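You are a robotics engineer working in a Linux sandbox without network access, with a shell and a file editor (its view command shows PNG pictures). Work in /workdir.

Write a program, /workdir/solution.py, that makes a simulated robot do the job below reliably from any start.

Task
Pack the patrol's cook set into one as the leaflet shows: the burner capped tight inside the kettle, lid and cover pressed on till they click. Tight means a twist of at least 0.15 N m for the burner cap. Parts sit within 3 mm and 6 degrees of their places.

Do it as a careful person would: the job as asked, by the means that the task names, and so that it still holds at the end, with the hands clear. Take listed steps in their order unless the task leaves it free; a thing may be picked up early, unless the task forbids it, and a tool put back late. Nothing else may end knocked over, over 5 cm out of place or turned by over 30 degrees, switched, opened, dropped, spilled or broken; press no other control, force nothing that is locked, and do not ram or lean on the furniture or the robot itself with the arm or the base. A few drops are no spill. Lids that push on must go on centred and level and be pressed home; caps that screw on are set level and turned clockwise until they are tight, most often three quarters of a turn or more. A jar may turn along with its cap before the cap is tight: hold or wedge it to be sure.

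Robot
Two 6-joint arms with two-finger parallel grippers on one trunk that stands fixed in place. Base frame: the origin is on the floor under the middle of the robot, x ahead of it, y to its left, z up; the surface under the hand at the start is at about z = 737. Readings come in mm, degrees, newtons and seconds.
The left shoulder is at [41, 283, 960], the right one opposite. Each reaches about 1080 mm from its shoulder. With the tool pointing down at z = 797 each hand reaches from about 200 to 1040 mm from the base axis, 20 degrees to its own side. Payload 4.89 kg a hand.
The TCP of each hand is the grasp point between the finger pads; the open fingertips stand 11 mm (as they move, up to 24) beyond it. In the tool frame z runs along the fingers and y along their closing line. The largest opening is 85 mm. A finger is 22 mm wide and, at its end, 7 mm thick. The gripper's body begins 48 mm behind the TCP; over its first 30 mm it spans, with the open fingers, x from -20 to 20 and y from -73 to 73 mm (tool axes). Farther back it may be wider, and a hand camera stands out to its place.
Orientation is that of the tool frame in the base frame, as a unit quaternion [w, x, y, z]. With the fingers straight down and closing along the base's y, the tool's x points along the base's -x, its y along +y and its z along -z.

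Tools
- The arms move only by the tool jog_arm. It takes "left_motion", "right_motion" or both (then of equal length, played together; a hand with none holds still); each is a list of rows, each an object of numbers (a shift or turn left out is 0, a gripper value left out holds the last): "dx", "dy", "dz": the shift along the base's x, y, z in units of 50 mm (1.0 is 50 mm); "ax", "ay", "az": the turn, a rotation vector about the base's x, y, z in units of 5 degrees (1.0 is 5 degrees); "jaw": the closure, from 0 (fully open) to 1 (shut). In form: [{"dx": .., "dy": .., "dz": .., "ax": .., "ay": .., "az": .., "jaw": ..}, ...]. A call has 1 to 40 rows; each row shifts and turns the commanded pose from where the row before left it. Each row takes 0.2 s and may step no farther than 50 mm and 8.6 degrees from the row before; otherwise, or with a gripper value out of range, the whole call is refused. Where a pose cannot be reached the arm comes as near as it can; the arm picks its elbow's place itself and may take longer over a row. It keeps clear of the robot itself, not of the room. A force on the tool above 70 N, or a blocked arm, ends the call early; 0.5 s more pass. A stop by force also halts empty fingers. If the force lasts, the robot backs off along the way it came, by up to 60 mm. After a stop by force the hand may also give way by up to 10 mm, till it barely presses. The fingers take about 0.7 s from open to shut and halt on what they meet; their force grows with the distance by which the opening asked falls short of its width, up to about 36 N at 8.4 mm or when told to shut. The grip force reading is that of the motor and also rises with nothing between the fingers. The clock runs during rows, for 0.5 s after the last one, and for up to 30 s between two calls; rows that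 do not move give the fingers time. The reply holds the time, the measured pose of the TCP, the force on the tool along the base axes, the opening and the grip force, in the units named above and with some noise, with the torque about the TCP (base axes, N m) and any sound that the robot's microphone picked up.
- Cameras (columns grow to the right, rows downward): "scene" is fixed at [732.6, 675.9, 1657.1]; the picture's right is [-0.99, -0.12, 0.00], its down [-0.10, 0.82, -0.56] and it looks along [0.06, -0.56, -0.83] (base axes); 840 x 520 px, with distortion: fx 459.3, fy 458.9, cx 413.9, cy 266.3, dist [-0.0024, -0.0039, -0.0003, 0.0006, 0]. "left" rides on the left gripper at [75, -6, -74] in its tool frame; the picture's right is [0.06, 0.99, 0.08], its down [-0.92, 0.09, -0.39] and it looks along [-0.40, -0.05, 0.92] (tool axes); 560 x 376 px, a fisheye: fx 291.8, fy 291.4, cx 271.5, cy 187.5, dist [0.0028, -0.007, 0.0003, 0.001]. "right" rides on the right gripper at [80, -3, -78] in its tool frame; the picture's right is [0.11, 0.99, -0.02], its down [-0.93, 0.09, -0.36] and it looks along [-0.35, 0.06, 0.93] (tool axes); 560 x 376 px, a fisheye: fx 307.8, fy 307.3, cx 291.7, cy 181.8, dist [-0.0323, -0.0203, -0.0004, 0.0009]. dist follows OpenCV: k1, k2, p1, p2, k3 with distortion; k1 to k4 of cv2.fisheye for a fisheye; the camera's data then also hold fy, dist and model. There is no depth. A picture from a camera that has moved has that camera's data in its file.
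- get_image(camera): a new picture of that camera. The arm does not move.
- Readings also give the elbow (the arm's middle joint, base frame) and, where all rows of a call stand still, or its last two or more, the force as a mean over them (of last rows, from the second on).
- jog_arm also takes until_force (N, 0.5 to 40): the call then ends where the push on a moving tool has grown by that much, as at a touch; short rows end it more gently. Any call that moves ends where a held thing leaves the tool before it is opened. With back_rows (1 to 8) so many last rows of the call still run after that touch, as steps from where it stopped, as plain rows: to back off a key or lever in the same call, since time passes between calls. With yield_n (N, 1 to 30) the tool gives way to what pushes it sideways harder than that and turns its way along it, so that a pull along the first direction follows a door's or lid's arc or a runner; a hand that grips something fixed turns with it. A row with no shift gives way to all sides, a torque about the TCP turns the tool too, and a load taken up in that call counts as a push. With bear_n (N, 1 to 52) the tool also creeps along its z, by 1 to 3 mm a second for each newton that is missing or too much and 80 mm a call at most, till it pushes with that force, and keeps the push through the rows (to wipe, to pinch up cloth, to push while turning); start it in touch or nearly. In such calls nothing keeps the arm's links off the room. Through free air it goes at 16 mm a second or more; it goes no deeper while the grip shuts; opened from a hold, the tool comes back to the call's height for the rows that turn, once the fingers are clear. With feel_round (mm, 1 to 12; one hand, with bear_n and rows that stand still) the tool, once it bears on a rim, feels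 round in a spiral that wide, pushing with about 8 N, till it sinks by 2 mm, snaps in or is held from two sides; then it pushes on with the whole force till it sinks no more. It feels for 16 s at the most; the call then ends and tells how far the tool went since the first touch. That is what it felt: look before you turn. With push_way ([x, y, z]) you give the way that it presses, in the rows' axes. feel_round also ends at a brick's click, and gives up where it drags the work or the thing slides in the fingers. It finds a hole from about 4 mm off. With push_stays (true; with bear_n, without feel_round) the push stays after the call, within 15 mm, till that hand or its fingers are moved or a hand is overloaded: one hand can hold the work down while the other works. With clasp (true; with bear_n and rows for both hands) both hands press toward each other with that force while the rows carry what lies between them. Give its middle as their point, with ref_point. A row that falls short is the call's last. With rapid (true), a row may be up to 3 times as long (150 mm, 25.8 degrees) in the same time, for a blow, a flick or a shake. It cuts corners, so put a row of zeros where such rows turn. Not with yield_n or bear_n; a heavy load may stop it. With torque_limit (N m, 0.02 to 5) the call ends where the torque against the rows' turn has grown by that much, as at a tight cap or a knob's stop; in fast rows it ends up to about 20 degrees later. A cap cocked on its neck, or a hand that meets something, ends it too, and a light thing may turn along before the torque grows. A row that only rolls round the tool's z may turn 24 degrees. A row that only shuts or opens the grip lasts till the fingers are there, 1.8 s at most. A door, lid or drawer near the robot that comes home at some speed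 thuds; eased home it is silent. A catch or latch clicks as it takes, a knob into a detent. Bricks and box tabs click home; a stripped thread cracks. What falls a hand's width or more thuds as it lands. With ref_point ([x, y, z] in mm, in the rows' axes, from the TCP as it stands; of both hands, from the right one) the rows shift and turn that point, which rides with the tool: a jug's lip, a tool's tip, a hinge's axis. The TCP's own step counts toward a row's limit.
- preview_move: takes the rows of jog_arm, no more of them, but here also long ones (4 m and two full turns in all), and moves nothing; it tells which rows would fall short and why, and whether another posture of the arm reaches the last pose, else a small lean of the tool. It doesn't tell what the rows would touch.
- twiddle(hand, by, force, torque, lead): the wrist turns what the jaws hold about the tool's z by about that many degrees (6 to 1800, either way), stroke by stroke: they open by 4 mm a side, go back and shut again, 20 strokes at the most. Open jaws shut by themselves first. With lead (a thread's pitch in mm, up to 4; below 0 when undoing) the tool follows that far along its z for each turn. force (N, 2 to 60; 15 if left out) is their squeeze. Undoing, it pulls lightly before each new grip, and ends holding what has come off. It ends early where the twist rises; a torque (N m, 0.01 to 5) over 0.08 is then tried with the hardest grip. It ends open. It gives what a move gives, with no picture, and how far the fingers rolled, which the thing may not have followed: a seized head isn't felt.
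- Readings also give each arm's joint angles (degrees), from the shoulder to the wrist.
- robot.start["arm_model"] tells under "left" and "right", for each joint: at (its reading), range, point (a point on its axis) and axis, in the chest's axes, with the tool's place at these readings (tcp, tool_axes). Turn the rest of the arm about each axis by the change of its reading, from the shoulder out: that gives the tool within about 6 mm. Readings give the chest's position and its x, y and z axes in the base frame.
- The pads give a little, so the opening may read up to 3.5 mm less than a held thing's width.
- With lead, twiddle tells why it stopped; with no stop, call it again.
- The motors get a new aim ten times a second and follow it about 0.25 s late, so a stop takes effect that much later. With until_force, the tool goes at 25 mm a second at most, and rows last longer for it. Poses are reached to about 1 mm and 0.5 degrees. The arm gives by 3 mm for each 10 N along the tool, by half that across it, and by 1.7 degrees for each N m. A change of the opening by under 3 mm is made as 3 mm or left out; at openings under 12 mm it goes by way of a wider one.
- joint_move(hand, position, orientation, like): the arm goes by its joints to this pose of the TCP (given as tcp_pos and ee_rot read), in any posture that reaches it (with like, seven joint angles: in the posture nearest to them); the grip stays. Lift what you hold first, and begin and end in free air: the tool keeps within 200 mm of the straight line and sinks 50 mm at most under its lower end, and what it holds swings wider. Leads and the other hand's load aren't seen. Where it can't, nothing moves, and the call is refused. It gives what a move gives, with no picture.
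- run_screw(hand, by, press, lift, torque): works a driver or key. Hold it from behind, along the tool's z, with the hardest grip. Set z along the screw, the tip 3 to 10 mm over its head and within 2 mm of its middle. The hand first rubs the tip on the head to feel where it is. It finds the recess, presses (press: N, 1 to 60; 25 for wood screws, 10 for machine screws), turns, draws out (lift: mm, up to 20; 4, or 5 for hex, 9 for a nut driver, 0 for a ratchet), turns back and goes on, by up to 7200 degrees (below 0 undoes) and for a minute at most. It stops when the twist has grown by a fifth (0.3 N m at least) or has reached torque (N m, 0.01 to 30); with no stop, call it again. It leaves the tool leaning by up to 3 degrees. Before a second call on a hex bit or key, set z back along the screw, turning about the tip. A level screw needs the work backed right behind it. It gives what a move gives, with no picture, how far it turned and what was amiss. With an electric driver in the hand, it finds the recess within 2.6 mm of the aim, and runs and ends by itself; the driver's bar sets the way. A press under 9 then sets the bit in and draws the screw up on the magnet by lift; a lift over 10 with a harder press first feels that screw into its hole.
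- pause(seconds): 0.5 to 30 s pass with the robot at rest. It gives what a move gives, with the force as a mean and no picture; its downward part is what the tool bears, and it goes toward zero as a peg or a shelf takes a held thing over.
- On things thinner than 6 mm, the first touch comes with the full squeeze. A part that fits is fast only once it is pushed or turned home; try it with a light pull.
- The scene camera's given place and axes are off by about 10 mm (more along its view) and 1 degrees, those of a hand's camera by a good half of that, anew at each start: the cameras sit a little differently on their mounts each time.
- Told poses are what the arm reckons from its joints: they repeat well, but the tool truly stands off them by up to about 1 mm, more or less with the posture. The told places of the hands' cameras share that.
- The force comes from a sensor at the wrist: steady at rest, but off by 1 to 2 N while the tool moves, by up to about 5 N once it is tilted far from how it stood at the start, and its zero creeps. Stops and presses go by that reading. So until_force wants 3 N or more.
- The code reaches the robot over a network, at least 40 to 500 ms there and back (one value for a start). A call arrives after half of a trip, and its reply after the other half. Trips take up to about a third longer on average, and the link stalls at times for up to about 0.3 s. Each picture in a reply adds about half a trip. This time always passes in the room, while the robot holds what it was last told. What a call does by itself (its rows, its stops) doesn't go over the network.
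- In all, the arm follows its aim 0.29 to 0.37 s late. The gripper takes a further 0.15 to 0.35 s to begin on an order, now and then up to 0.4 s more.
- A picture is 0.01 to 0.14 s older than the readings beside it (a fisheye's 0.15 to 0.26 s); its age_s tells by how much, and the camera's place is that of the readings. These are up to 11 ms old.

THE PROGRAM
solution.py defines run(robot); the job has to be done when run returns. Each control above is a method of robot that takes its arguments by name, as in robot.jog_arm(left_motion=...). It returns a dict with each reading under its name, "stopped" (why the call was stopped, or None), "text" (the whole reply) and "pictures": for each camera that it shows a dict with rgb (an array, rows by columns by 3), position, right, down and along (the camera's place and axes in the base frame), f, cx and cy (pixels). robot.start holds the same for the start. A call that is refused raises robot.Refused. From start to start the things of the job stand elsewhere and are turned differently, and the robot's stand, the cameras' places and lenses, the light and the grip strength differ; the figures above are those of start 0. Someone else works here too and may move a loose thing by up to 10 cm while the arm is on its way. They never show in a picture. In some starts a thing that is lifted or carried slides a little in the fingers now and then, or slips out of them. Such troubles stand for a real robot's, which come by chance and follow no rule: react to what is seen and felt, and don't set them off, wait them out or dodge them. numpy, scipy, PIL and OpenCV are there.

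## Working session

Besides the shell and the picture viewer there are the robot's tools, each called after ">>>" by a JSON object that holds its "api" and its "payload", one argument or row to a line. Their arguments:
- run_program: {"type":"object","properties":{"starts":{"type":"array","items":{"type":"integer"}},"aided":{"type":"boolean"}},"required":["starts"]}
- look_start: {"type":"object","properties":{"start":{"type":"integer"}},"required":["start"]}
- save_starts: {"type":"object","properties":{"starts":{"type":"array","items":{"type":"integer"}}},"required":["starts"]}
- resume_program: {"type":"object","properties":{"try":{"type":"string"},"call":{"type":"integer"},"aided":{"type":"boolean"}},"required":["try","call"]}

Start 0 reads:
time: 0.0
left_tcp_pos: [655.5, 200.8, 1068.5]
left_ee_rot: [0.0, 0.0, 1.0, 0.0]
left_ft_force: [0.0, 0.0, 0.0]
left_torque: [0.0, 0.0, 0.0]
left_finger_gap: 85.3
left_grip_force: 0.0
left_joint angles: [8.0, 18.1, 0.0, 79.8, 97.9, 90.0, 8.1]
left_elbow: [190.0, 395.0, 1363.9]
right_tcp_pos: [639.3, -293.5, 1082.5]
right_ee_rot: [0.0, -0.001, 1.0, 0.0]
right_ft_force: [0.0, 0.0, 0.0]
right_torque: [0.0, 0.0, 0.0]
right_finger_gap: 85.3
right_grip_force: 0.0
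right_joint angles: [-0.8, 12.0, 0.0, 85.4, 97.5, 90.0, -0.9]
right_elbow: [149.0, -414.0, 1376.0]
chest position: [-0.0, -0.2, 959.9]
chest axes: [[1.0, 0.0002, 0.0], [-0.0002, 1.0, 0.0], [0.0, 0.0, 1.0]]
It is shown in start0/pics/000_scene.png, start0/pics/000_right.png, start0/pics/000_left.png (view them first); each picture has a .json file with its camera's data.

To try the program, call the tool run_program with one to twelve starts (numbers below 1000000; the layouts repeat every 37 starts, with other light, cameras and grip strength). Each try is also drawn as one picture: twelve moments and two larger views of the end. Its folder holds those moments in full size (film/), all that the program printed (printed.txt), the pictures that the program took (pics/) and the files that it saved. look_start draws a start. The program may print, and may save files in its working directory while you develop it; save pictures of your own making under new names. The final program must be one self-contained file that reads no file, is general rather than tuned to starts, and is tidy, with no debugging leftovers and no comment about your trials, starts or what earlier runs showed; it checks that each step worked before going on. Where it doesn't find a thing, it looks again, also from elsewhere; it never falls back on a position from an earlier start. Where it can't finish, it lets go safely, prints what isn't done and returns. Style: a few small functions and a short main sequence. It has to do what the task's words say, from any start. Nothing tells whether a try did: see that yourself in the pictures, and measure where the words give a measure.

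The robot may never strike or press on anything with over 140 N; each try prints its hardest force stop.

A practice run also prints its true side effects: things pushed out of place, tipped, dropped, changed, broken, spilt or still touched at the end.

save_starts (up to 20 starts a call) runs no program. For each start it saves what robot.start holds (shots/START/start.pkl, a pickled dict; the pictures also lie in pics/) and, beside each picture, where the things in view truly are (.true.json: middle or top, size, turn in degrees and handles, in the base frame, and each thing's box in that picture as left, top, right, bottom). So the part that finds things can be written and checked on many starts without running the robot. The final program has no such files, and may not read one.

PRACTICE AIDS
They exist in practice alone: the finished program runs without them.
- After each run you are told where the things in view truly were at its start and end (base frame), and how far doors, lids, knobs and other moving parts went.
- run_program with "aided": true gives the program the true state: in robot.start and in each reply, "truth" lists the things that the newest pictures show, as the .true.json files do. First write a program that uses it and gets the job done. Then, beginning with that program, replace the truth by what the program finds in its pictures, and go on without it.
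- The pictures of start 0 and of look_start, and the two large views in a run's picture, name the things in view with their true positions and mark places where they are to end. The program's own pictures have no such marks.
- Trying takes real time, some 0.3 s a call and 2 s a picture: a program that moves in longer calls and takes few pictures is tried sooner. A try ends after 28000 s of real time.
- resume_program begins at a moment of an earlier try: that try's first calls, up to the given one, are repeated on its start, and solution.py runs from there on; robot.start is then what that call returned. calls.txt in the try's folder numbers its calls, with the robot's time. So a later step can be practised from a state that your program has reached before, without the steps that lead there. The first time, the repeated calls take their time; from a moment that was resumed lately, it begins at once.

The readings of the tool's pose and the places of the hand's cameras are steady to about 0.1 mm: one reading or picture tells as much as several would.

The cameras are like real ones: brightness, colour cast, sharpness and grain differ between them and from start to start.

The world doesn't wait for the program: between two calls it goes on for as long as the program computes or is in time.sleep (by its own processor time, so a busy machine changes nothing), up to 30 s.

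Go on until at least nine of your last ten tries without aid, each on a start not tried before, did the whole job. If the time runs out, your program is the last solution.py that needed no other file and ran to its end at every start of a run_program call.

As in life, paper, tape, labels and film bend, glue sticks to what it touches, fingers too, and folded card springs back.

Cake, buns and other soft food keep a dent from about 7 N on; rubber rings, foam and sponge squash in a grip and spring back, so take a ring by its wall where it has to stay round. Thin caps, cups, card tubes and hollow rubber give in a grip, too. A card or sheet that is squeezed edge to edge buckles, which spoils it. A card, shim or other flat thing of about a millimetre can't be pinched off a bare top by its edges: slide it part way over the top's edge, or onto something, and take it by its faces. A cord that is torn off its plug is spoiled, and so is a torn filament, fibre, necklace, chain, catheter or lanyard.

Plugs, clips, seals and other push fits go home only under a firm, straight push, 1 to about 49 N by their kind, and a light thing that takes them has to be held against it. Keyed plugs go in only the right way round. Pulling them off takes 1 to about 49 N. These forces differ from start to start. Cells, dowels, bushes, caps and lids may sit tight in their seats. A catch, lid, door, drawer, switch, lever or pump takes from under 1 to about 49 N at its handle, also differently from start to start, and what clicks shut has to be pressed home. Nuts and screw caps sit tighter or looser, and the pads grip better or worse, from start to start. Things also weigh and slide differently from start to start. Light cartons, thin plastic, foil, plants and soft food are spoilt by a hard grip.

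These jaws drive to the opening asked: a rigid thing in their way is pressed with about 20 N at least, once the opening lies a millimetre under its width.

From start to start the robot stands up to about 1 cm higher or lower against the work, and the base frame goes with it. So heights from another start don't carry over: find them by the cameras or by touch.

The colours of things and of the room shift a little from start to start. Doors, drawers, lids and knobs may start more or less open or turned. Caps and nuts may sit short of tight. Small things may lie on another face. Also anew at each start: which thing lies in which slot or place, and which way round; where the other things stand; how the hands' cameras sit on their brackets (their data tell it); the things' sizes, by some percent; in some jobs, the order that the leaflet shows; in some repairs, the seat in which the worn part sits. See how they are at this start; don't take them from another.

```bash
cd /workdir; ls -laR . | head -50; cat start0/pics/*.json; nproc; python3 -c "import cv2, scipy, numpy; print(cv2.__version__, scipy.__version__, numpy.__version__)"
```

```text
.:
total 16
drwxr-xr-x  4 agent agent 4096 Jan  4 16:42 .
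drwxr-xr-x 22 root  root  4096 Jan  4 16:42 ..
drwxr-xr-x  2 agent agent 4096 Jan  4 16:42 pics
drwxr-xr-x  3 agent agent 4096 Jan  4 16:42 start0

./pics:
total 8
drwxr-xr-x 2 agent agent 4096 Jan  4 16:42 .
drwxr-xr-x 4 agent agent 4096 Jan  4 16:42 ..

./start0:
total 12
drwxr-xr-x 3 agent agent 4096 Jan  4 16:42 .
drwxr-xr-x 4 agent agent 4096 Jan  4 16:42 ..
drwxr-xr-x 2 agent agent 4096 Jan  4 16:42 pics

./start0/pics:
total 1184
drwxr-xr-x 2 agent agent   4096 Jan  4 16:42 .
drwxr-xr-x 3 agent agent   4096 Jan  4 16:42 ..
-rw-r--r-- 1 agent agent    271 Jan  1  1970 000_left.json
-rw-r--r-- 1 agent agent 323202 Jan  1  1970 000_left.png
-rw-r--r-- 1 agent agent    274 Jan  1  1970 000_right.json
-rw-r--r-- 1 agent agent 301901 Jan  1  1970 000_right.png
-rw-r--r-- 1 agent agent    277 Jan  1  1970 000_scene.json
-rw-r--r-- 1 agent agent 564269 Jan  1  1970 000_scene.png
{"position": [580.5, 196.0, 1143.2], "right": [-0.0608, 0.9946, -0.0841], "down": [0.9167, 0.0889, 0.3895], "along": [0.395, -0.0534, -0.9171], "f": 291.8, "cx": 271.5, "cy": 187.5, "fy": 291.4, "dist": [0.0028, -0.007, 0.0003, 0.001], "model": "fisheye", "age_s": 0.228}{"position": [559.0, -296.0, 1159.7], "right": [-0.1116, 0.9936, 0.019], "down": [0.9296, 0.0977, 0.3556], "along": [0.3514, 0.0574, -0.9345], "f": 307.8, "cx": 291.7, "cy": 181.8, "fy": 307.3, "dist": [-0.0323, -0.0203, -0.0004, 0.0009], "model": "fisheye", "age_s": 0.224}{"position": [732.6, 675.9, 1657.1], "right": [-0.9933, -0.1151, 0.0], "down": [-0.0954, 0.8231, -0.5599], "along": [0.0645, -0.5562, -0.8286], "f": 459.3, "cx": 413.9, "cy": 266.3, "fy": 458.9, "dist": [-0.0024, -0.0039, -0.0003, 0.0006, 0], "model": "radial", "age_s": 0.083}2
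4.12.0 1.16.1 2.3.5
```

View /workdir/start0/pics/000_scene.png

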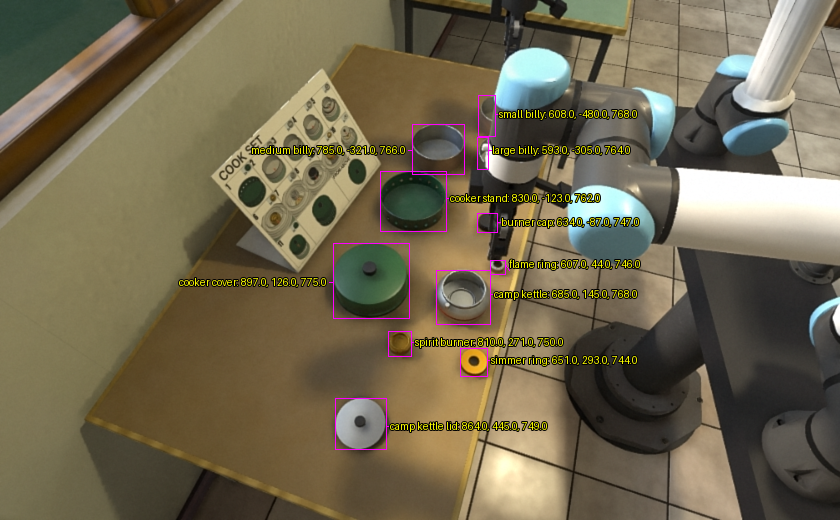

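View /workdir/start0/pics/000_right.png

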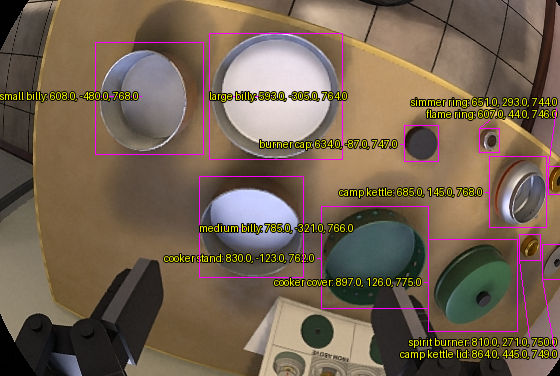

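View /workdir/start0/pics/000_left.png

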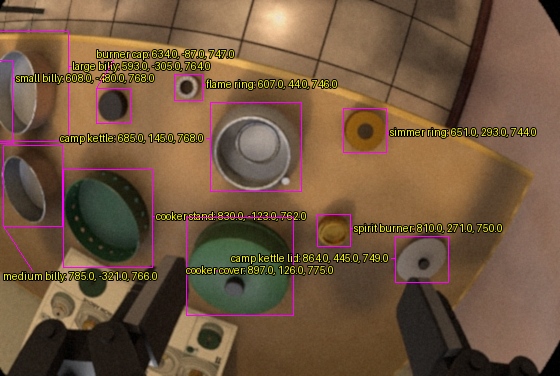

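>>> {"api": "save_starts", "payload": {
  "starts": [0,1,2,3,4,5,6,7,8,9,10,11,12,13,14,15,16,17,18,19]
}}

```text
shots/0: start.pkl, pics/000_scene.true.json, pics/000_right.true.json, pics/000_left.true.json
shots/1: start.pkl, pics/000_scene.true.json, pics/000_right.true.json, pics/000_left.true.json
shots/2: start.pkl, pics/000_scene.true.json, pics/000_right.true.json, pics/000_left.true.json
shots/3: start.pkl, pics/000_scene.true.json, pics/000_right.true.json, pics/000_left.true.json
shots/4: start.pkl, pics/000_scene.true.json, pics/000_right.true.json, pics/000_left.true.json
shots/5: start.pkl, pics/000_scene.true.json, pics/000_right.true.json, pics/000_left.true.json
shots/6: start.pkl, pics/000_scene.true.json, pics/000_right.true.json, pics/000_left.true.json
shots/7: start.pkl, pics/000_scene.true.json, pics/000_right.true.json, pics/000_left.true.json
shots/8: start.pkl, pics/000_scene.true.json, pics/000_right.true.json, pics/000_left.true.json
shots/9: start.pkl, pics/000_scene.true.json, pics/000_right.true.json, pics/000_left.true.json
shots/10: start.pkl, pics/000_scene.true.json, pics/000_right.true.json, pics/000_left.true.json
shots/11: start.pkl, pics/000_scene.true.json, pics/000_right.true.json, pics/000_left.true.json
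shots/12: start.pkl, pics/000_scene.true.json, pics/000_right.true.json, pics/000_left.true.json
shots/13: start.pkl, pics/000_scene.true.json, pics/000_right.true.json, pics/000_left.true.json
shots/14: start.pkl, pics/000_scene.true.json, pics/000_right.true.json, pics/000_left.true.json
shots/15: start.pkl, pics/000_scene.true.json, pics/000_right.true.json, pics/000_left.true.json
shots/16: start.pkl, pics/000_scene.true.json, pics/000_right.true.json, pics/000_left.true.json
shots/17: start.pkl, pics/000_scene.true.json, pics/000_right.true.json, pics/000_left.true.json
shots/18: start.pkl, pics/000_scene.true.json, pics/000_right.true.json, pics/000_left.true.json
shots/19: start.pkl, pics/000_scene.true.json, pics/000_right.true.json, pics/000_left.true.json
```

>>> {"api": "look_start", "payload": {
  "start": 1
}}

```text
time: 0.0
left_tcp_pos: [560.8, 18.4, 1084.3]
left_ee_rot: [0.001, 0.0, 1.0, 0.0]
left_ft_force: [0.0, 0.0, 0.0]
left_torque: [0.0, 0.0, 0.0]
left_finger_gap: 85.2
left_grip_force: 0.0
left_joint angles: [26.7, 18.8, 0.0, 76.5, 95.4, 90.0, 26.6]
left_elbow: [178.9, 351.8, 1362.0]
right_tcp_pos: [462.4, -502.6, 1075.8]
right_ee_rot: [0.0, 0.0, 1.0, 0.0]
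right_ft_force: [0.0, 0.0, 0.0]
right_torque: [0.0, 0.0, 0.0]
right_finger_gap: 85.2
right_grip_force: 0.0
right_joint angles: [-30.6, -13.6, 0.0, 111.7, 98.1, 90.0, -30.6]
right_elbow: [-22.1, -362.9, 1372.9]
chest position: [-0.1, 0.0, 959.9]
chest axes: [[1.0, 0.0, 0.0], [0.0, 1.0, 0.0], [0.0, 0.0, 1.0]]
pictures: runs/002_start1/pics/000_scene.png, runs/002_start1/pics/000_right.png, runs/002_start1/pics/000_left.png
```

```bash
cd /workdir; ls -R shots/0; python3 -m json.tool shots/0/pics/000_scene.true.json | tr -d ' \n' | sed 's/},{/},\n{/g'; python3 -c "
import pickle
d=pickle.load(open('shots/0/start.pkl','rb'))
for k,v in d.items():
    if k!='pictures': print(k,':',v)
for k,v in d['pictures'].items(): print(k,{a:(b if a!='rgb' else b.shape) for a,b in v.items()})
"
```

```text
shots/0:
pics
start.pkl

shots/0/pics:
000_left.json
000_left.png
000_left.true.json
000_right.json
000_right.png
000_right.true.json
000_scene.json
000_scene.png
000_scene.true.json
{"time_s":0.0,"things":[{"name":"cookerstand","centre":[830.0,-123.0,762.0],"size":[168.0,166.0,49.0],"yaw":174.0,"tilt":0,"foot_top_z":[737.0,786.0],"box":[380,171,446,231]},
{"name":"largebilly","centre":[593.0,-305.0,764.0],"size":[156.0,155.0,53.0],"yaw":-10.0,"tilt":0,"foot_top_z":[737.0,790.0],"box":[477,137,488,169]},
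{"name":"mediumbilly","centre":[785.0,-321.0,766.0],"size":[145.0,143.0,57.0],"yaw":9.0,"tilt":0,"foot_top_z":[737.0,794.0],"box":[412,124,464,174]},
{"name":"smallbilly","centre":[608.0,-480.0,768.0],"size":[133.0,131.0,61.0],"yaw":-108.0,"tilt":0,"foot_top_z":[737.0,798.0],"box":[478,95,495,136]},
{"name":"campkettle","centre":[685.0,145.0,768.0],"size":[121.0,121.0,61.0],"yaw":54.0,"tilt":0,"foot_top_z":[737.0,798.0],"box":[436,270,490,324]},
{"name":"spiritburner","centre":[810.0,271.0,750.0],"size":[49.0,49.0,25.0],"yaw":155.0,"tilt":0,"foot_top_z":[737.0,763.0],"box":[388,331,411,356]},
{"name":"flamering","centre":[607.0,44.0,746.0],"size":[33.0,32.0,18.0],"yaw":73.0,"tilt":0,"foot_top_z":[737.0,755.0],"box":[490,260,505,274]},
{"name":"simmerring","centre":[651.0,293.0,744.0],"size":[57.0,55.0,14.0],"yaw":-120.0,"tilt":0,"foot_top_z":[737.0,751.0],"box":[460,348,487,376]},
{"name":"burnercap","centre":[634.0,-87.0,747.0],"size":[49.0,48.0,20.0],"yaw":114.0,"tilt":0,"foot_top_z":[737.0,757.0],"box":[477,213,497,232]},
{"name":"campkettlelid","centre":[864.0,445.0,749.0],"size":[97.0,97.0,22.0],"yaw":-135.0,"tilt":0,"foot_top_z":[737.0,760.0],"box":[335,398,386,449]},
{"name":"cookercover","centre":[897.0,126.0,775.0],"size":[175.0,175.0,76.0],"yaw":-99.0,"tilt":0,"foot_top_z":[737.0,813.0],"box":[333,243,409,318]}]}stopped : None
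text : time: 0.0
left_tcp_pos: [655.5, 200.8, 1068.5]
left_ee_rot: [0.0, 0.0, 1.0, 0.0]
left_ft_force: [0.0, 0.0, 0.0]
left_torque: [0.0, 0.0, 0.0]
left_finger_gap: 85.3
left_grip_force: 0.0
left_joint angles: [8.0, 18.1, 0.0, 79.8, 97.9, 90.0, 8.1]
left_elbow: [190.0, 395.0, 1363.9]
right_tcp_pos: [639.3, -293.5, 1082.5]
right_ee_rot: [0.0, -0.001, 1.0, 0.0]
right_ft_force: [0.0, 0.0, 0.0]
right_torque: [0.0, 0.0, 0.0]
right_finger_gap: 85.3
right_grip_force: 0.0
right_joint angles: [-0.8, 12.0, 0.0, 85.4, 97.5, 90.0, -0.9]
right_elbow: [149.0, -414.0, 1376.0]
chest position: [-0.0, -0.2, 959.9]
chest axes: [[1.0, 0.0002, 0.0], [-0.0002, 1.0, 0.0], [0.0, 0.0, 1.0]]
time : 0.0
left_tcp_pos : [655.5, 200.8, 1068.5]
left_ee_rot : [0.0, 0.0, 1.0, 0.0]
left_ft_force : [0.0, 0.0, 0.0]
left_torque : [0.0, 0.0, 0.0]
left_finger_gap : 85.3
left_grip_force : 0.0
left_joint angles : [8.0, 18.1, 0.0, 79.8, 97.9, 90.0, 8.1]
left_elbow : [190.0, 395.0, 1363.9]
right_tcp_pos : [639.3, -293.5, 1082.5]
right_ee_rot : [0.0, -0.001, 1.0, 0.0]
right_ft_force : [0.0, 0.0, 0.0]
right_torque : [0.0, 0.0, 0.0]
right_finger_gap : 85.3
right_grip_force : 0.0
right_joint angles : [-0.8, 12.0, 0.0, 85.4, 97.5, 90.0, -0.9]
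right_elbow : [149.0, -414.0, 1376.0]
chest position : [-0.0, -0.2, 959.9]
chest axes : [[1.0, 0.0002, 0.0], [-0.0002, 1.0, 0.0], [0.0, 0.0, 1.0]]
arm_model : {'left': {'at': [8.05, 18.09, 0.0, 79.78, 97.9, 90.01, 8.07], 'range': [[-170.0, 170.0], [-95.0, 112.0], [0.0, 0.0], [2.0, 164.0], [-66.0, 273.0], [-170.0, 170.0], [-175.0, 175.0]], 'point': [[60.0, 420.0, 0.0], [40.7, 283.4, 0.0], [40.7, 283.4, 0.0], [189.7, 394.6, 404.0], [574.2, 340.3, 350.3], [556.4, 214.5, 350.3], [655.5, 200.5, 250.4]], 'axis': [[0.0, 0.0, -1.0], [0.14, 0.9902, 0.0], [0.0, 0.0, 0.0], [0.14, 0.9902, 0.0], [-0.14, -0.9902, 0.0], [0.9902, -0.14, 0.0006], [-0.0007, -0.0002, 1.0]], 'slides': [False, False, False, False, False, False, False], 'tcp': [655.6, 200.5, 108.4], 'tool_axes': [[-1.0, -0.0003, -0.0007], [-0.0003, 1.0, 0.0002], [0.0007, 0.0002, -1.0]]}, 'right': {'at': [-0.76, 12.04, 0.0, 85.45, 97.54, 89.99, -0.89], 'range': [[-170.0, 170.0], [-95.0, 112.0], [0.0, 0.0], [2.0, 164.0], [-66.0, 273.0], [-170.0, 170.0], [-175.0, 175.0]], 'point': [[60.0, -420.0, 0.0], [61.8, -282.0, 0.0], [61.8, -282.0, 0.0], [148.8, -414.2, 415.6], [537.4, -419.3, 364.5], [539.1, -292.3, 364.5], [639.1, -293.7, 264.6]], 'axis': [[0.0, 0.0, 1.0], [0.0133, 0.9999, 0.0], [0.0, 0.0, 0.0], [0.0133, 0.9999, 0.0], [-0.0133, -0.9999, 0.0], [-0.9999, 0.0133, -0.0008], [0.0008, 0.0002, -1.0]], 'slides': [False, False, False, False, False, False, False], 'tcp': [639.2, -293.6, 122.6], 'tool_axes': [[-1.0, -0.0023, -0.0008], [-0.0023, 1.0, 0.0002], [0.0008, 0.0002, -1.0]]}}
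scene {'position': array([ 732.6,  675.9, 1657.1]), 'right': array([-0.9933, -0.1151,  0.    ]), 'down': array([-0.0954,  0.8231, -0.5599]), 'along': array([ 0.0645, -0.5562, -0.8286]), 'f': 459.3, 'cx': 413.9, 'cy': 266.3, 'fy': 458.9, 'dist': array([-0.0024, -0.0039, -0.0003,  0.0006,  0.    ]), 'model': 'radial', 'age_s': 0.083, 'rgb': (520, 840, 3)}
right {'position': array([ 559. , -296. , 1159.7]), 'right': array([-0.1116,  0.9936,  0.019 ]), 'down': array([0.9296, 0.0977, 0.3556]), 'along': array([ 0.3514,  0.0574, -0.9345]), 'f': 307.8, 'cx': 291.7, 'cy': 181.8, 'fy': 307.3, 'dist': array([-0.0323, -0.0203, -0.0004,  0.0009]), 'model': 'fisheye', 'age_s': 0.224, 'rgb': (376, 560, 3)}
left {'position': array([ 580.5,  196. , 1143.2]), 'right': array([-0.0608,  0.9946, -0.0841]), 'down': array([0.9167, 0.0889, 0.3895]), 'along': array([ 0.395 , -0.0534, -0.9171]), 'f': 291.8, 'cx': 271.5, 'cy': 187.5, 'fy': 291.4, 'dist': array([ 0.0028, -0.007 ,  0.0003,  0.001 ]), 'model': 'fisheye', 'age_s': 0.228, 'rgb': (376, 560, 3)}
```

View /workdir/runs/002_start1/pics/000_scene.png

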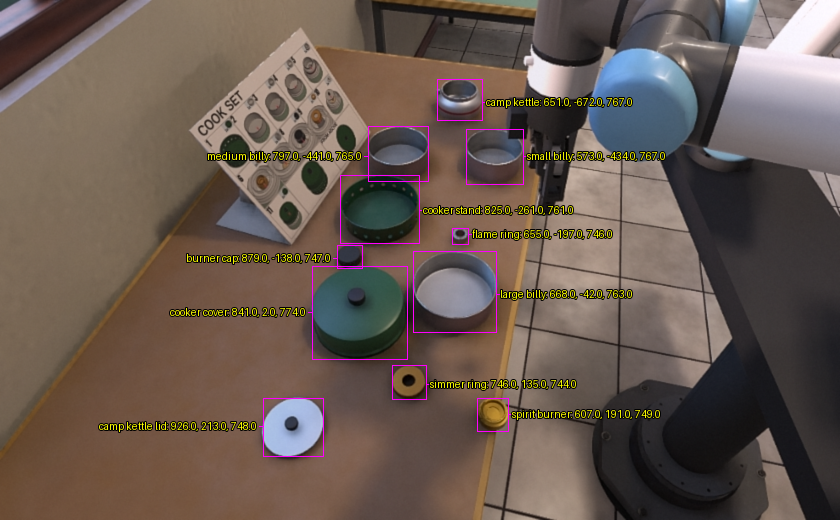

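>>> {"api": "save_starts", "payload": {
  "starts": [20,21,22,23,24,25,26,27,28,29,30,31,32,33,34,35,36,37,38,74]
}}

```text
shots/20: start.pkl, pics/000_scene.true.json, pics/000_right.true.json, pics/000_left.true.json
shots/21: start.pkl, pics/000_scene.true.json, pics/000_right.true.json, pics/000_left.true.json
shots/22: start.pkl, pics/000_scene.true.json, pics/000_right.true.json, pics/000_left.true.json
shots/23: start.pkl, pics/000_scene.true.json, pics/000_right.true.json, pics/000_left.true.json
shots/24: start.pkl, pics/000_scene.true.json, pics/000_right.true.json, pics/000_left.true.json
shots/25: start.pkl, pics/000_scene.true.json, pics/000_right.true.json, pics/000_left.true.json
shots/26: start.pkl, pics/000_scene.true.json, pics/000_right.true.json, pics/000_left.true.json
shots/27: start.pkl, pics/000_scene.true.json, pics/000_right.true.json, pics/000_left.true.json
shots/28: start.pkl, pics/000_scene.true.json, pics/000_right.true.json, pics/000_left.true.json
shots/29: start.pkl, pics/000_scene.true.json, pics/000_right.true.json, pics/000_left.true.json
shots/30: start.pkl, pics/000_scene.true.json, pics/000_right.true.json, pics/000_left.true.json
shots/31: start.pkl, pics/000_scene.true.json, pics/000_right.true.json, pics/000_left.true.json
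shots/32: start.pkl, pics/000_scene.true.json, pics/000_right.true.json, pics/000_left.true.json
shots/33: start.pkl, pics/000_scene.true.json, pics/000_right.true.json, pics/000_left.true.json
shots/34: start.pkl, pics/000_scene.true.json, pics/000_right.true.json, pics/000_left.true.json
shots/35: start.pkl, pics/000_scene.true.json, pics/000_right.true.json, pics/000_left.true.json
shots/36: start.pkl, pics/000_scene.true.json, pics/000_right.true.json, pics/000_left.true.json
shots/37: start.pkl, pics/000_scene.true.json, pics/000_right.true.json, pics/000_left.true.json
shots/38: start.pkl, pics/000_scene.true.json, pics/000_right.true.json, pics/000_left.true.json
shots/74: start.pkl, pics/000_scene.true.json, pics/000_right.true.json, pics/000_left.true.json
```

```bash
cd /workdir; cat > tab.py <<'E'
import json,glob,pickle,numpy as np,os
T={}
for s in sorted(int(x) for x in os.listdir('shots')):
    th={}
    for c in ['scene','left','right']:
        for t in json.load(open(f'shots/{s}/pics/000_{c}.true.json'))['things']: th[t['name']]=t
    T[s]=th
names=sorted({n for s in T for n in T[s]})
for n in names:
    print(n, sum(n in T[s] for s in T))
    A=np.array([T[s][n]['centre']+T[s][n]['size']+[T[s][n]['tilt']]+T[s][n]['foot_top_z'] for s in T if n in T[s]])
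    print('  min',A.min(0)); print('  max',A.max(0))
    print('  keys',{k for s in T if n in T[s] for k in T[s][n]})
for s in T:
    d=pickle.load(open(f'shots/{s}/start.pkl','rb'))
    print(s,d['left_tcp_pos'],d['right_tcp_pos'],d['pictures']['scene']['position'],round(d['pictures']['scene']['f']),[ (d['pictures'][c].get('model'),round(d['pictures'][c]['f']),d['pictures'][c]['rgb'].shape[:2]) for c in ['left','right']], T[s].get('cooker stand',{}).get('centre'),T[s].get('cooker stand',{}).get('size'))
E
python3 tab.py
```

```text
burner cap 40
  min [ 518. -244.  740.   46.   45.   19.    0.  730.  749.]
  max [897. 545. 759.  50.  49.  20.   0. 750. 769.]
  keys {'name', 'foot_top_z', 'size', 'box', 'centre', 'tilt', 'yaw'}
camp kettle 40
  min [ 544. -672.  759.  115.  115.   57.    0.  730.  788.]
  max [881. 364. 779. 124. 124.  62.   0. 749. 809.]
  keys {'name', 'foot_top_z', 'size', 'box', 'centre', 'tilt', 'yaw'}
camp kettle lid 40
  min [640. 124. 741.  92.  92.  21.   0. 730. 752.]
  max [998. 606. 760.  99.  99.  23.   0. 749. 771.]
  keys {'name', 'foot_top_z', 'size', 'box', 'centre', 'tilt', 'yaw'}
cook set leaflet 1
  min [1001.  334.  880.  412.  189.  260.    0.  749. 1010.]
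  max [1001.  334.  880.  412.  189.  260.    0.  749. 1010.]
  keys {'name', 'foot_top_z', 'size', 'box', 'centre', 'tilt', 'yaw'}
cooker cover 40
  min [ 619. -682.  766.  166.  166.   72.    0.  730.  802.]
  max [997. 435. 786. 179. 179.  77.   0. 750. 825.]
  keys {'name', 'foot_top_z', 'size', 'box', 'centre', 'tilt', 'yaw'}
cooker stand 40
  min [ 707. -261.  754.  159.  158.   46.    0.  730.  777.]
  max [939. 184. 773. 172. 170.  50.   0. 749. 797.]
  keys {'name', 'foot_top_z', 'size', 'box', 'centre', 'tilt', 'yaw'}
flame ring 40
  min [ 499. -197.  739.   31.   30.   17.    0.  730.  747.]
  max [1002.  576.  758.   34.   32.   18.    0.  749.  767.]
  keys {'name', 'foot_top_z', 'size', 'box', 'centre', 'tilt', 'yaw'}
large billy 40
  min [ 583. -481.  755.  148.  147.   50.    0.  730.  781.]
  max [974. 306. 775. 160. 158.  54.   0. 749. 801.]
  keys {'name', 'foot_top_z', 'size', 'box', 'centre', 'tilt', 'yaw'}
medium billy 40
  min [ 573. -551.  757.  137.  136.   54.    0.  730.  784.]
  max [979. 223. 777. 148. 146.  58.   0. 749. 805.]
  keys {'name', 'foot_top_z', 'size', 'box', 'centre', 'tilt', 'yaw'}
simmer ring 40
  min [ 505. -280.  737.   54.   52.   13.    0.  730.  743.]
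  max [1046.  611.  756.   58.   56.   14.    0.  750.  763.]
  keys {'name', 'foot_top_z', 'size', 'box', 'centre', 'tilt', 'yaw'}
small billy 40
  min [ 557. -649.  759.  126.  125.   57.    0.  730.  788.]
  max [1001.  283.  779.  136.  135.   62.    0.  749.  809.]
  keys {'name', 'foot_top_z', 'size', 'box', 'centre', 'tilt', 'yaw'}
spirit burner 40
  min [ 489. -322.  742.   46.   46.   24.    0.  730.  755.]
  max [939. 559. 762.  50.  50.  26.   0. 749. 774.]
  keys {'name', 'foot_top_z', 'size', 'box', 'centre', 'tilt', 'yaw'}
0 [655.5, 200.8, 1068.5] [639.3, -293.5, 1082.5] [ 732.6  675.9 1657.1] 459 [('fisheye', 292, (376, 560)), ('fisheye', 308, (376, 560))] [830.0, -123.0, 762.0] [168.0, 166.0, 49.0]
1 [560.8, 18.4, 1084.3] [462.4, -502.6, 1075.8] [ 691.4  542.7 1552.5] 523 [('fisheye', 285, (376, 560)), ('fisheye', 284, (376, 560))] [825.0, -261.0, 761.0] [165.0, 163.0, 48.0]
2 [554.3, 82.1, 1049.3] [555.7, -335.0, 1032.8] [ 584.3  407.3 1688.5] 518 [('fisheye', 300, (376, 560)), ('fisheye', 283, (376, 560))] [780.0, -187.0, 759.0] [162.0, 161.0, 47.0]
3 [522.0, 205.3, 1098.5] [673.8, -307.3, 1023.2] [ 233.3  707.3 1606.2] 578 [('fisheye', 282, (376, 560)), ('fisheye', 303, (376, 560))] [790.0, 67.0, 770.0] [166.0, 165.0, 48.0]
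4 [664.2, 278.7, 1078.2] [509.4, -234.7, 1080.6] [ 697.6  785.9 1626.1] 516 [('fisheye', 304, (376, 560)), ('fisheye', 299, (376, 560))] [830.0, 44.0, 757.0] [170.0, 169.0, 49.0]
5 [475.2, 355.9, 1094.2] [580.2, -160.5, 1044.3] [ 388.3  679.2 1635.1] 475 [('fisheye', 276, (376, 560)), ('fisheye', 293, (376, 560))] [893.0, 184.0, 770.0] [160.0, 158.0, 47.0]
6 [620.3, 493.6, 1043.6] [545.1, -131.2, 1059.7] [ -15.5  649.7 1924.3] 681 [('fisheye', 294, (376, 560)), ('fisheye', 292, (376, 560))] [799.0, 47.0, 763.0] [160.0, 159.0, 47.0]
7 [591.3, 276.1, 991.8] [610.7, -211.0, 1007.0] [ 781.5  714.5 1699.5] 462 [('fisheye', 269, (376, 560)), ('fisheye', 284, (376, 560))] [858.0, -47.0, 772.0] [166.0, 164.0, 48.0]
8 [686.3, 319.3, 1049.6] [498.7, -255.4, 1092.3] [ 471.4 -952.4 1464.8] 573 [('fisheye', 285, (376, 560)), ('fisheye', 285, (376, 560))] [799.0, -75.0, 773.0] [162.0, 161.0, 47.0]
9 [641.8, 78.1, 1010.5] [580.7, -395.4, 992.2] [ 662.9  561.  1628.3] 512 [('fisheye', 282, (376, 560)), ('fisheye', 271, (376, 560))] [914.0, -218.0, 765.0] [160.0, 158.0, 46.0]
10 [548.6, 115.2, 1063.0] [611.4, -304.9, 1085.3] [ 555.7  658.3 1583.6] 546 [('fisheye', 314, (376, 560)), ('fisheye', 289, (376, 560))] [892.0, -113.0, 768.0] [162.0, 161.0, 47.0]
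11 [574.0, 384.4, 1090.1] [629.3, -204.2, 1002.2] [  223.7 -1023.5  1599.7] 723 [('fisheye', 282, (376, 560)), ('fisheye', 297, (376, 560))] [898.0, 37.0, 766.0] [160.0, 158.0, 46.0]
12 [594.7, 185.5, 1017.9] [651.1, -342.4, 1048.3] [ 195.4 -661.4 2039.6] 730 [('fisheye', 300, (376, 560)), ('fisheye', 268, (376, 560))] [737.0, -40.0, 769.0] [171.0, 169.0, 50.0]
13 [653.4, 391.1, 1097.1] [537.0, -160.9, 1053.1] [  474.  -1091.3  2178.3] 702 [('fisheye', 282, (376, 560)), ('fisheye', 300, (376, 560))] [707.0, 146.0, 773.0] [163.0, 161.0, 47.0]
14 [546.2, 335.4, 1080.3] [545.3, -128.3, 1047.6] [  538.  -1839.9  2172.8] 709 [('fisheye', 267, (376, 560)), ('fisheye', 305, (376, 560))] [784.0, 106.0, 772.0] [172.0, 170.0, 50.0]
15 [510.6, 232.1, 1089.9] [637.6, -311.2, 1086.2] [  488.9 -1010.6  2267.7] 702 [('fisheye', 311, (376, 560)), ('fisheye', 305, (376, 560))] [774.0, 35.0, 765.0] [169.0, 167.0, 49.0]
16 [505.7, 241.4, 1075.9] [548.3, -115.7, 1074.6] [ 180.3  758.6 1445.4] 629 [('fisheye', 297, (376, 560)), ('fisheye', 284, (376, 560))] [765.0, 4.0, 762.0] [172.0, 170.0, 50.0]
17 [681.1, 262.9, 986.4] [552.9, -236.9, 1012.9] [ 697.9 -905.9 1410.3] 557 [('fisheye', 277, (376, 560)), ('fisheye', 303, (376, 560))] [861.0, -9.0, 755.0] [167.0, 165.0, 49.0]
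18 [596.7, 288.8, 1044.4] [680.4, -341.2, 1065.4] [ 623.2  601.7 1645.1] 519 [('fisheye', 290, (376, 560)), ('fisheye', 270, (376, 560))] [883.0, -63.0, 761.0] [162.0, 161.0, 47.0]
19 [603.0, 368.5, 989.1] [638.7, -117.9, 1013.1] [  94.2 -719.7 1500.9] 702 [('fisheye', 292, (376, 560)), ('fisheye', 301, (376, 560))] [734.0, 3.0, 763.0] [167.0, 166.0, 49.0]
20 [643.0, 420.2, 1079.6] [629.6, -92.1, 1029.0] [ 381.2 -764.4 1439.5] 648 [('fisheye', 286, (376, 560)), ('fisheye', 301, (376, 560))] [939.0, 25.0, 767.0] [159.0, 158.0, 46.0]
21 [588.2, 221.6, 1032.3] [527.9, -189.3, 1087.9] [  16.8 -997.8 1610.6] 695 [('fisheye', 278, (376, 560)), ('fisheye', 292, (376, 560))] [794.0, -138.0, 771.0] [162.0, 160.0, 47.0]
22 [573.4, 473.6, 1062.2] [557.0, -63.5, 1009.7] [ 770.7 -611.6 1573.6] 500 [('fisheye', 288, (376, 560)), ('fisheye', 314, (376, 560))] [823.0, 118.0, 769.0] [166.0, 164.0, 48.0]
23 [552.9, 89.4, 1094.0] [506.0, -411.5, 1071.3] [ 726.3  370.4 1709.1] 471 [('fisheye', 303, (376, 560)), ('fisheye', 302, (376, 560))] [785.0, -247.0, 770.0] [170.0, 168.0, 49.0]
24 [546.6, 125.7, 1074.8] [664.7, -320.4, 1030.6] [ 504.4 -205.4 1925.8] 669 [('fisheye', 294, (376, 560)), ('fisheye', 276, (376, 560))] [831.0, -174.0, 770.0] [166.0, 164.0, 48.0]
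25 [656.4, 175.3, 982.1] [675.3, -332.8, 1002.4] [ 485.9 -290.8 1835.1] 631 [('fisheye', 302, (376, 560)), ('fisheye', 277, (376, 560))] [847.0, -17.0, 754.0] [160.0, 158.0, 46.0]
26 [644.4, 50.2, 999.2] [604.4, -502.8, 1061.8] [ 332.1  467.5 2018.9] 709 [('fisheye', 279, (376, 560)), ('fisheye', 268, (376, 560))] [901.0, -235.0, 762.0] [167.0, 165.0, 49.0]
27 [650.0, 237.3, 1012.5] [615.6, -239.7, 1063.5] [ 432.6 -737.3 1488. ] 584 [('fisheye', 288, (376, 560)), ('fisheye', 280, (376, 560))] [807.0, -33.0, 767.0] [163.0, 161.0, 47.0]
28 [518.6, 213.3, 1049.4] [576.1, -240.1, 1041.3] [  64.3  604.7 1412.3] 688 [('fisheye', 287, (376, 560)), ('fisheye', 294, (376, 560))] [784.0, 28.0, 761.0] [166.0, 164.0, 48.0]
29 [500.4, 345.1, 1062.5] [525.0, -195.7, 1006.2] [ 431.1 -674.9 2018.6] 695 [('fisheye', 299, (376, 560)), ('fisheye', 284, (376, 560))] [888.0, 60.0, 760.0] [170.0, 169.0, 49.0]
30 [536.5, 161.6, 1030.8] [541.6, -310.7, 1051.3] [ 621.6  681.3 1516.7] 518 [('fisheye', 282, (376, 560)), ('fisheye', 266, (376, 560))] [805.0, -103.0, 761.0] [166.0, 164.0, 48.0]
31 [557.4, 352.4, 1046.6] [556.0, -71.3, 1074.6] [ 410.1 -651.  1586.8] 537 [('fisheye', 272, (376, 560)), ('fisheye', 296, (376, 560))] [802.0, 46.0, 767.0] [160.0, 159.0, 47.0]
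32 [549.2, 279.4, 1083.5] [531.0, -179.9, 1064.0] [ 307.   -68.9 1858.5] 709 [('fisheye', 311, (376, 560)), ('fisheye', 285, (376, 560))] [822.0, 63.0, 758.0] [170.0, 168.0, 49.0]
33 [531.2, 178.4, 1013.9] [570.9, -179.4, 1042.3] [ 529.   636.  1561.6] 521 [('fisheye', 303, (376, 560)), ('fisheye', 276, (376, 560))] [824.0, -61.0, 772.0] [159.0, 158.0, 46.0]
34 [663.7, 445.6, 1059.3] [555.8, -70.5, 1041.4] [ 614.8 -688.  1411.4] 584 [('fisheye', 303, (376, 560)), ('fisheye', 303, (376, 560))] [816.0, 153.0, 764.0] [159.0, 158.0, 46.0]
35 [650.5, 439.6, 995.5] [650.7, -117.0, 984.4] [ 525.6  577.9 1695.6] 507 [('fisheye', 279, (376, 560)), ('fisheye', 282, (376, 560))] [867.0, 30.0, 759.0] [162.0, 160.0, 47.0]
36 [588.6, 131.6, 1013.6] [666.0, -398.5, 1028.3] [ 619.2  620.1 1539.8] 500 [('fisheye', 310, (376, 560)), ('fisheye', 309, (376, 560))] [875.0, -165.0, 769.0] [160.0, 158.0, 47.0]
37 [578.4, 195.3, 1050.3] [665.7, -372.5, 1012.3] [ 100.4 -362.1 1658.9] 730 [('fisheye', 289, (376, 560)), ('fisheye', 287, (376, 560))] [830.0, -123.0, 762.0] [168.0, 166.0, 49.0]
38 [553.6, 81.7, 1045.6] [540.7, -590.7, 1059.8] [ 528.9   59.5 1856.2] 579 [('fisheye', 302, (376, 560)), ('fisheye', 312, (376, 560))] [825.0, -261.0, 761.0] [165.0, 163.0, 48.0]
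74 [679.7, 244.6, 1047.7] [666.4, -412.3, 988.6] [ 187.1 -332.3 1733. ] 612 [('fisheye', 292, (376, 560)), ('fisheye', 295, (376, 560))] [830.0, -123.0, 762.0] [168.0, 166.0, 49.0]
```

```bash
cd /workdir; mkdir -p v; cat > mont.py <<'E'
import cv2,sys,numpy as np
def mont(files,out,cols,scale=1):
    ims=[cv2.imread(f) if isinstance(f,str) else f for f in files]
    ims=[cv2.resize(i,None,fx=scale,fy=scale,interpolation=cv2.INTER_AREA if scale<1 else cv2.INTER_CUBIC) for i in ims]
    h=max(i.shape[0] for i in ims);w=max(i.shape[1] for i in ims)
    rows=(len(ims)+cols-1)//cols
    M=np.zeros((rows*h,cols*w,3),np.uint8)
    for k,i in enumerate(ims): M[k//cols*h:k//cols*h+i.shape[0],k%cols*w:k%cols*w+i.shape[1]]=i
    cv2.imwrite(out,M)
if __name__=='__main__':
    mont(sys.argv[4:],sys.argv[1],int(sys.argv[2]),float(sys.argv[3]))
E
python3 mont.py v/a.png 2 1 shots/{3,11,16,19,28,37}/pics/000_scene.png
```

```text
(no output)
```

View /workdir/v/a.png

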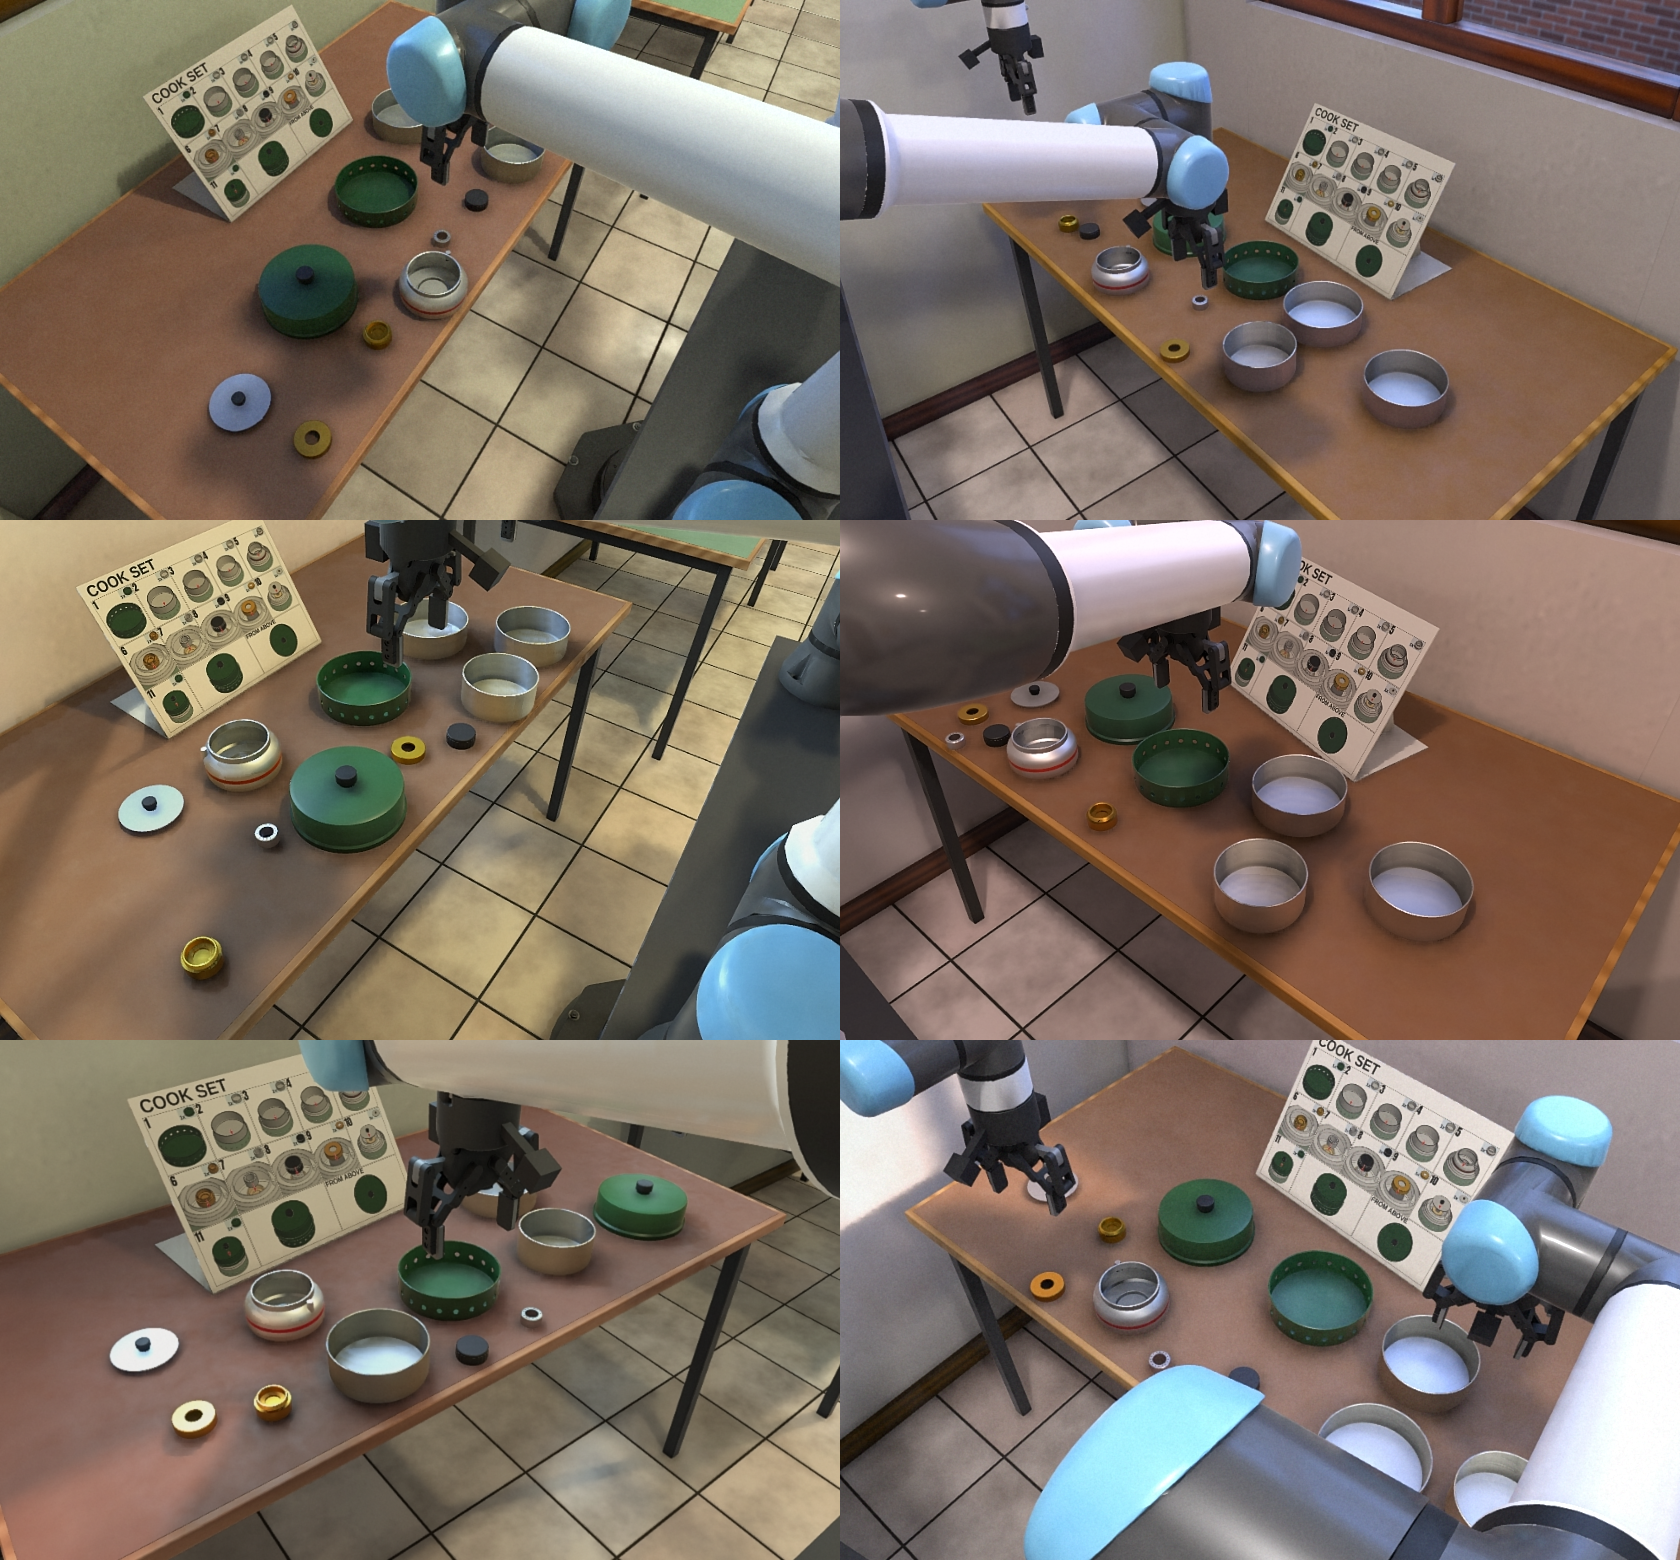

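```bash
cd /workdir; grep -l leaflet shots/*/pics/*.true.json; cat > solution.py <<'E'
import numpy as np, pickle
from scipy.spatial.transform import Rotation as Rot
DOWN=Rot.from_quat([0,1,0,0])
class R:
    def __init__(s,robot): s.r=robot; s.s=robot.start
    def pose(s,h):
        q=s.s[h+'_ee_rot']; return np.array(s.s[h+'_tcp_pos']),Rot.from_quat([q[1],q[2],q[3],q[0]])
    def move(s,h,p,rot,jaw=None,**k):
        p0,r0=s.pose(h); d=np.array(p)-p0; w=np.degrees((rot*r0.inv()).as_rotvec())
        n=int(max(1,np.ceil(np.linalg.norm(d)/45),np.ceil(np.linalg.norm(w)/8)))
        row=dict(zip(['dx','dy','dz','ax','ay','az'],map(float,list(d/n/50)+list(w/n/5))))
        if jaw is not None: row['jaw']=jaw
        s.s=s.r.jog_arm(**{h+'_motion':[row]*n},**k)
        print(h,np.round(p,1),'->',s.s[h+'_tcp_pos'],s.s['stopped'],list(s.s.get('pictures',{})),s.s['time'])
        return s.s
def run(robot):
    r=R(robot)
    print(robot.start['truth'])
    T={t['name']:t for t in (robot.start['truth'] if isinstance(robot.start['truth'],list) else robot.start['truth']['things'])}
    r.move('right',[450,-600,1080],DOWN)
    print(r.s['text'])
    for p,a in [([850,-40,1020],-35),([930,-130,990],-35),([930,0,990],-35),([930,100,990],-35),([930,100,920],-35),([930,0,920],-35),([930,-130,920],-35)]:
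        r.move('left',p,Rot.from_euler('y',a,degrees=True)*DOWN)
        g=robot.get_image(camera='left')
    print(g['text'],g.keys())
    r.move('left',[800,0,1000],DOWN)
    for n in ['camp kettle','spirit burner','flame ring','simmer ring','burner cap','camp kettle lid','cooker cover','cooker stand']:
        c=np.array(T[n]['centre']); top=T[n]['foot_top_z'][1]
        r.move('left',[c[0]+30,c[1],880],DOWN)
        r.move('left',[c[0]+30,c[1],top+35],DOWN)
        robot.get_image(camera='left')
        r.move('left',[c[0]+30,c[1],880],DOWN)
E
```

```text
shots/13/pics/000_left.true.json
shots/13/pics/000_right.true.json
shots/13/pics/000_scene.true.json
```

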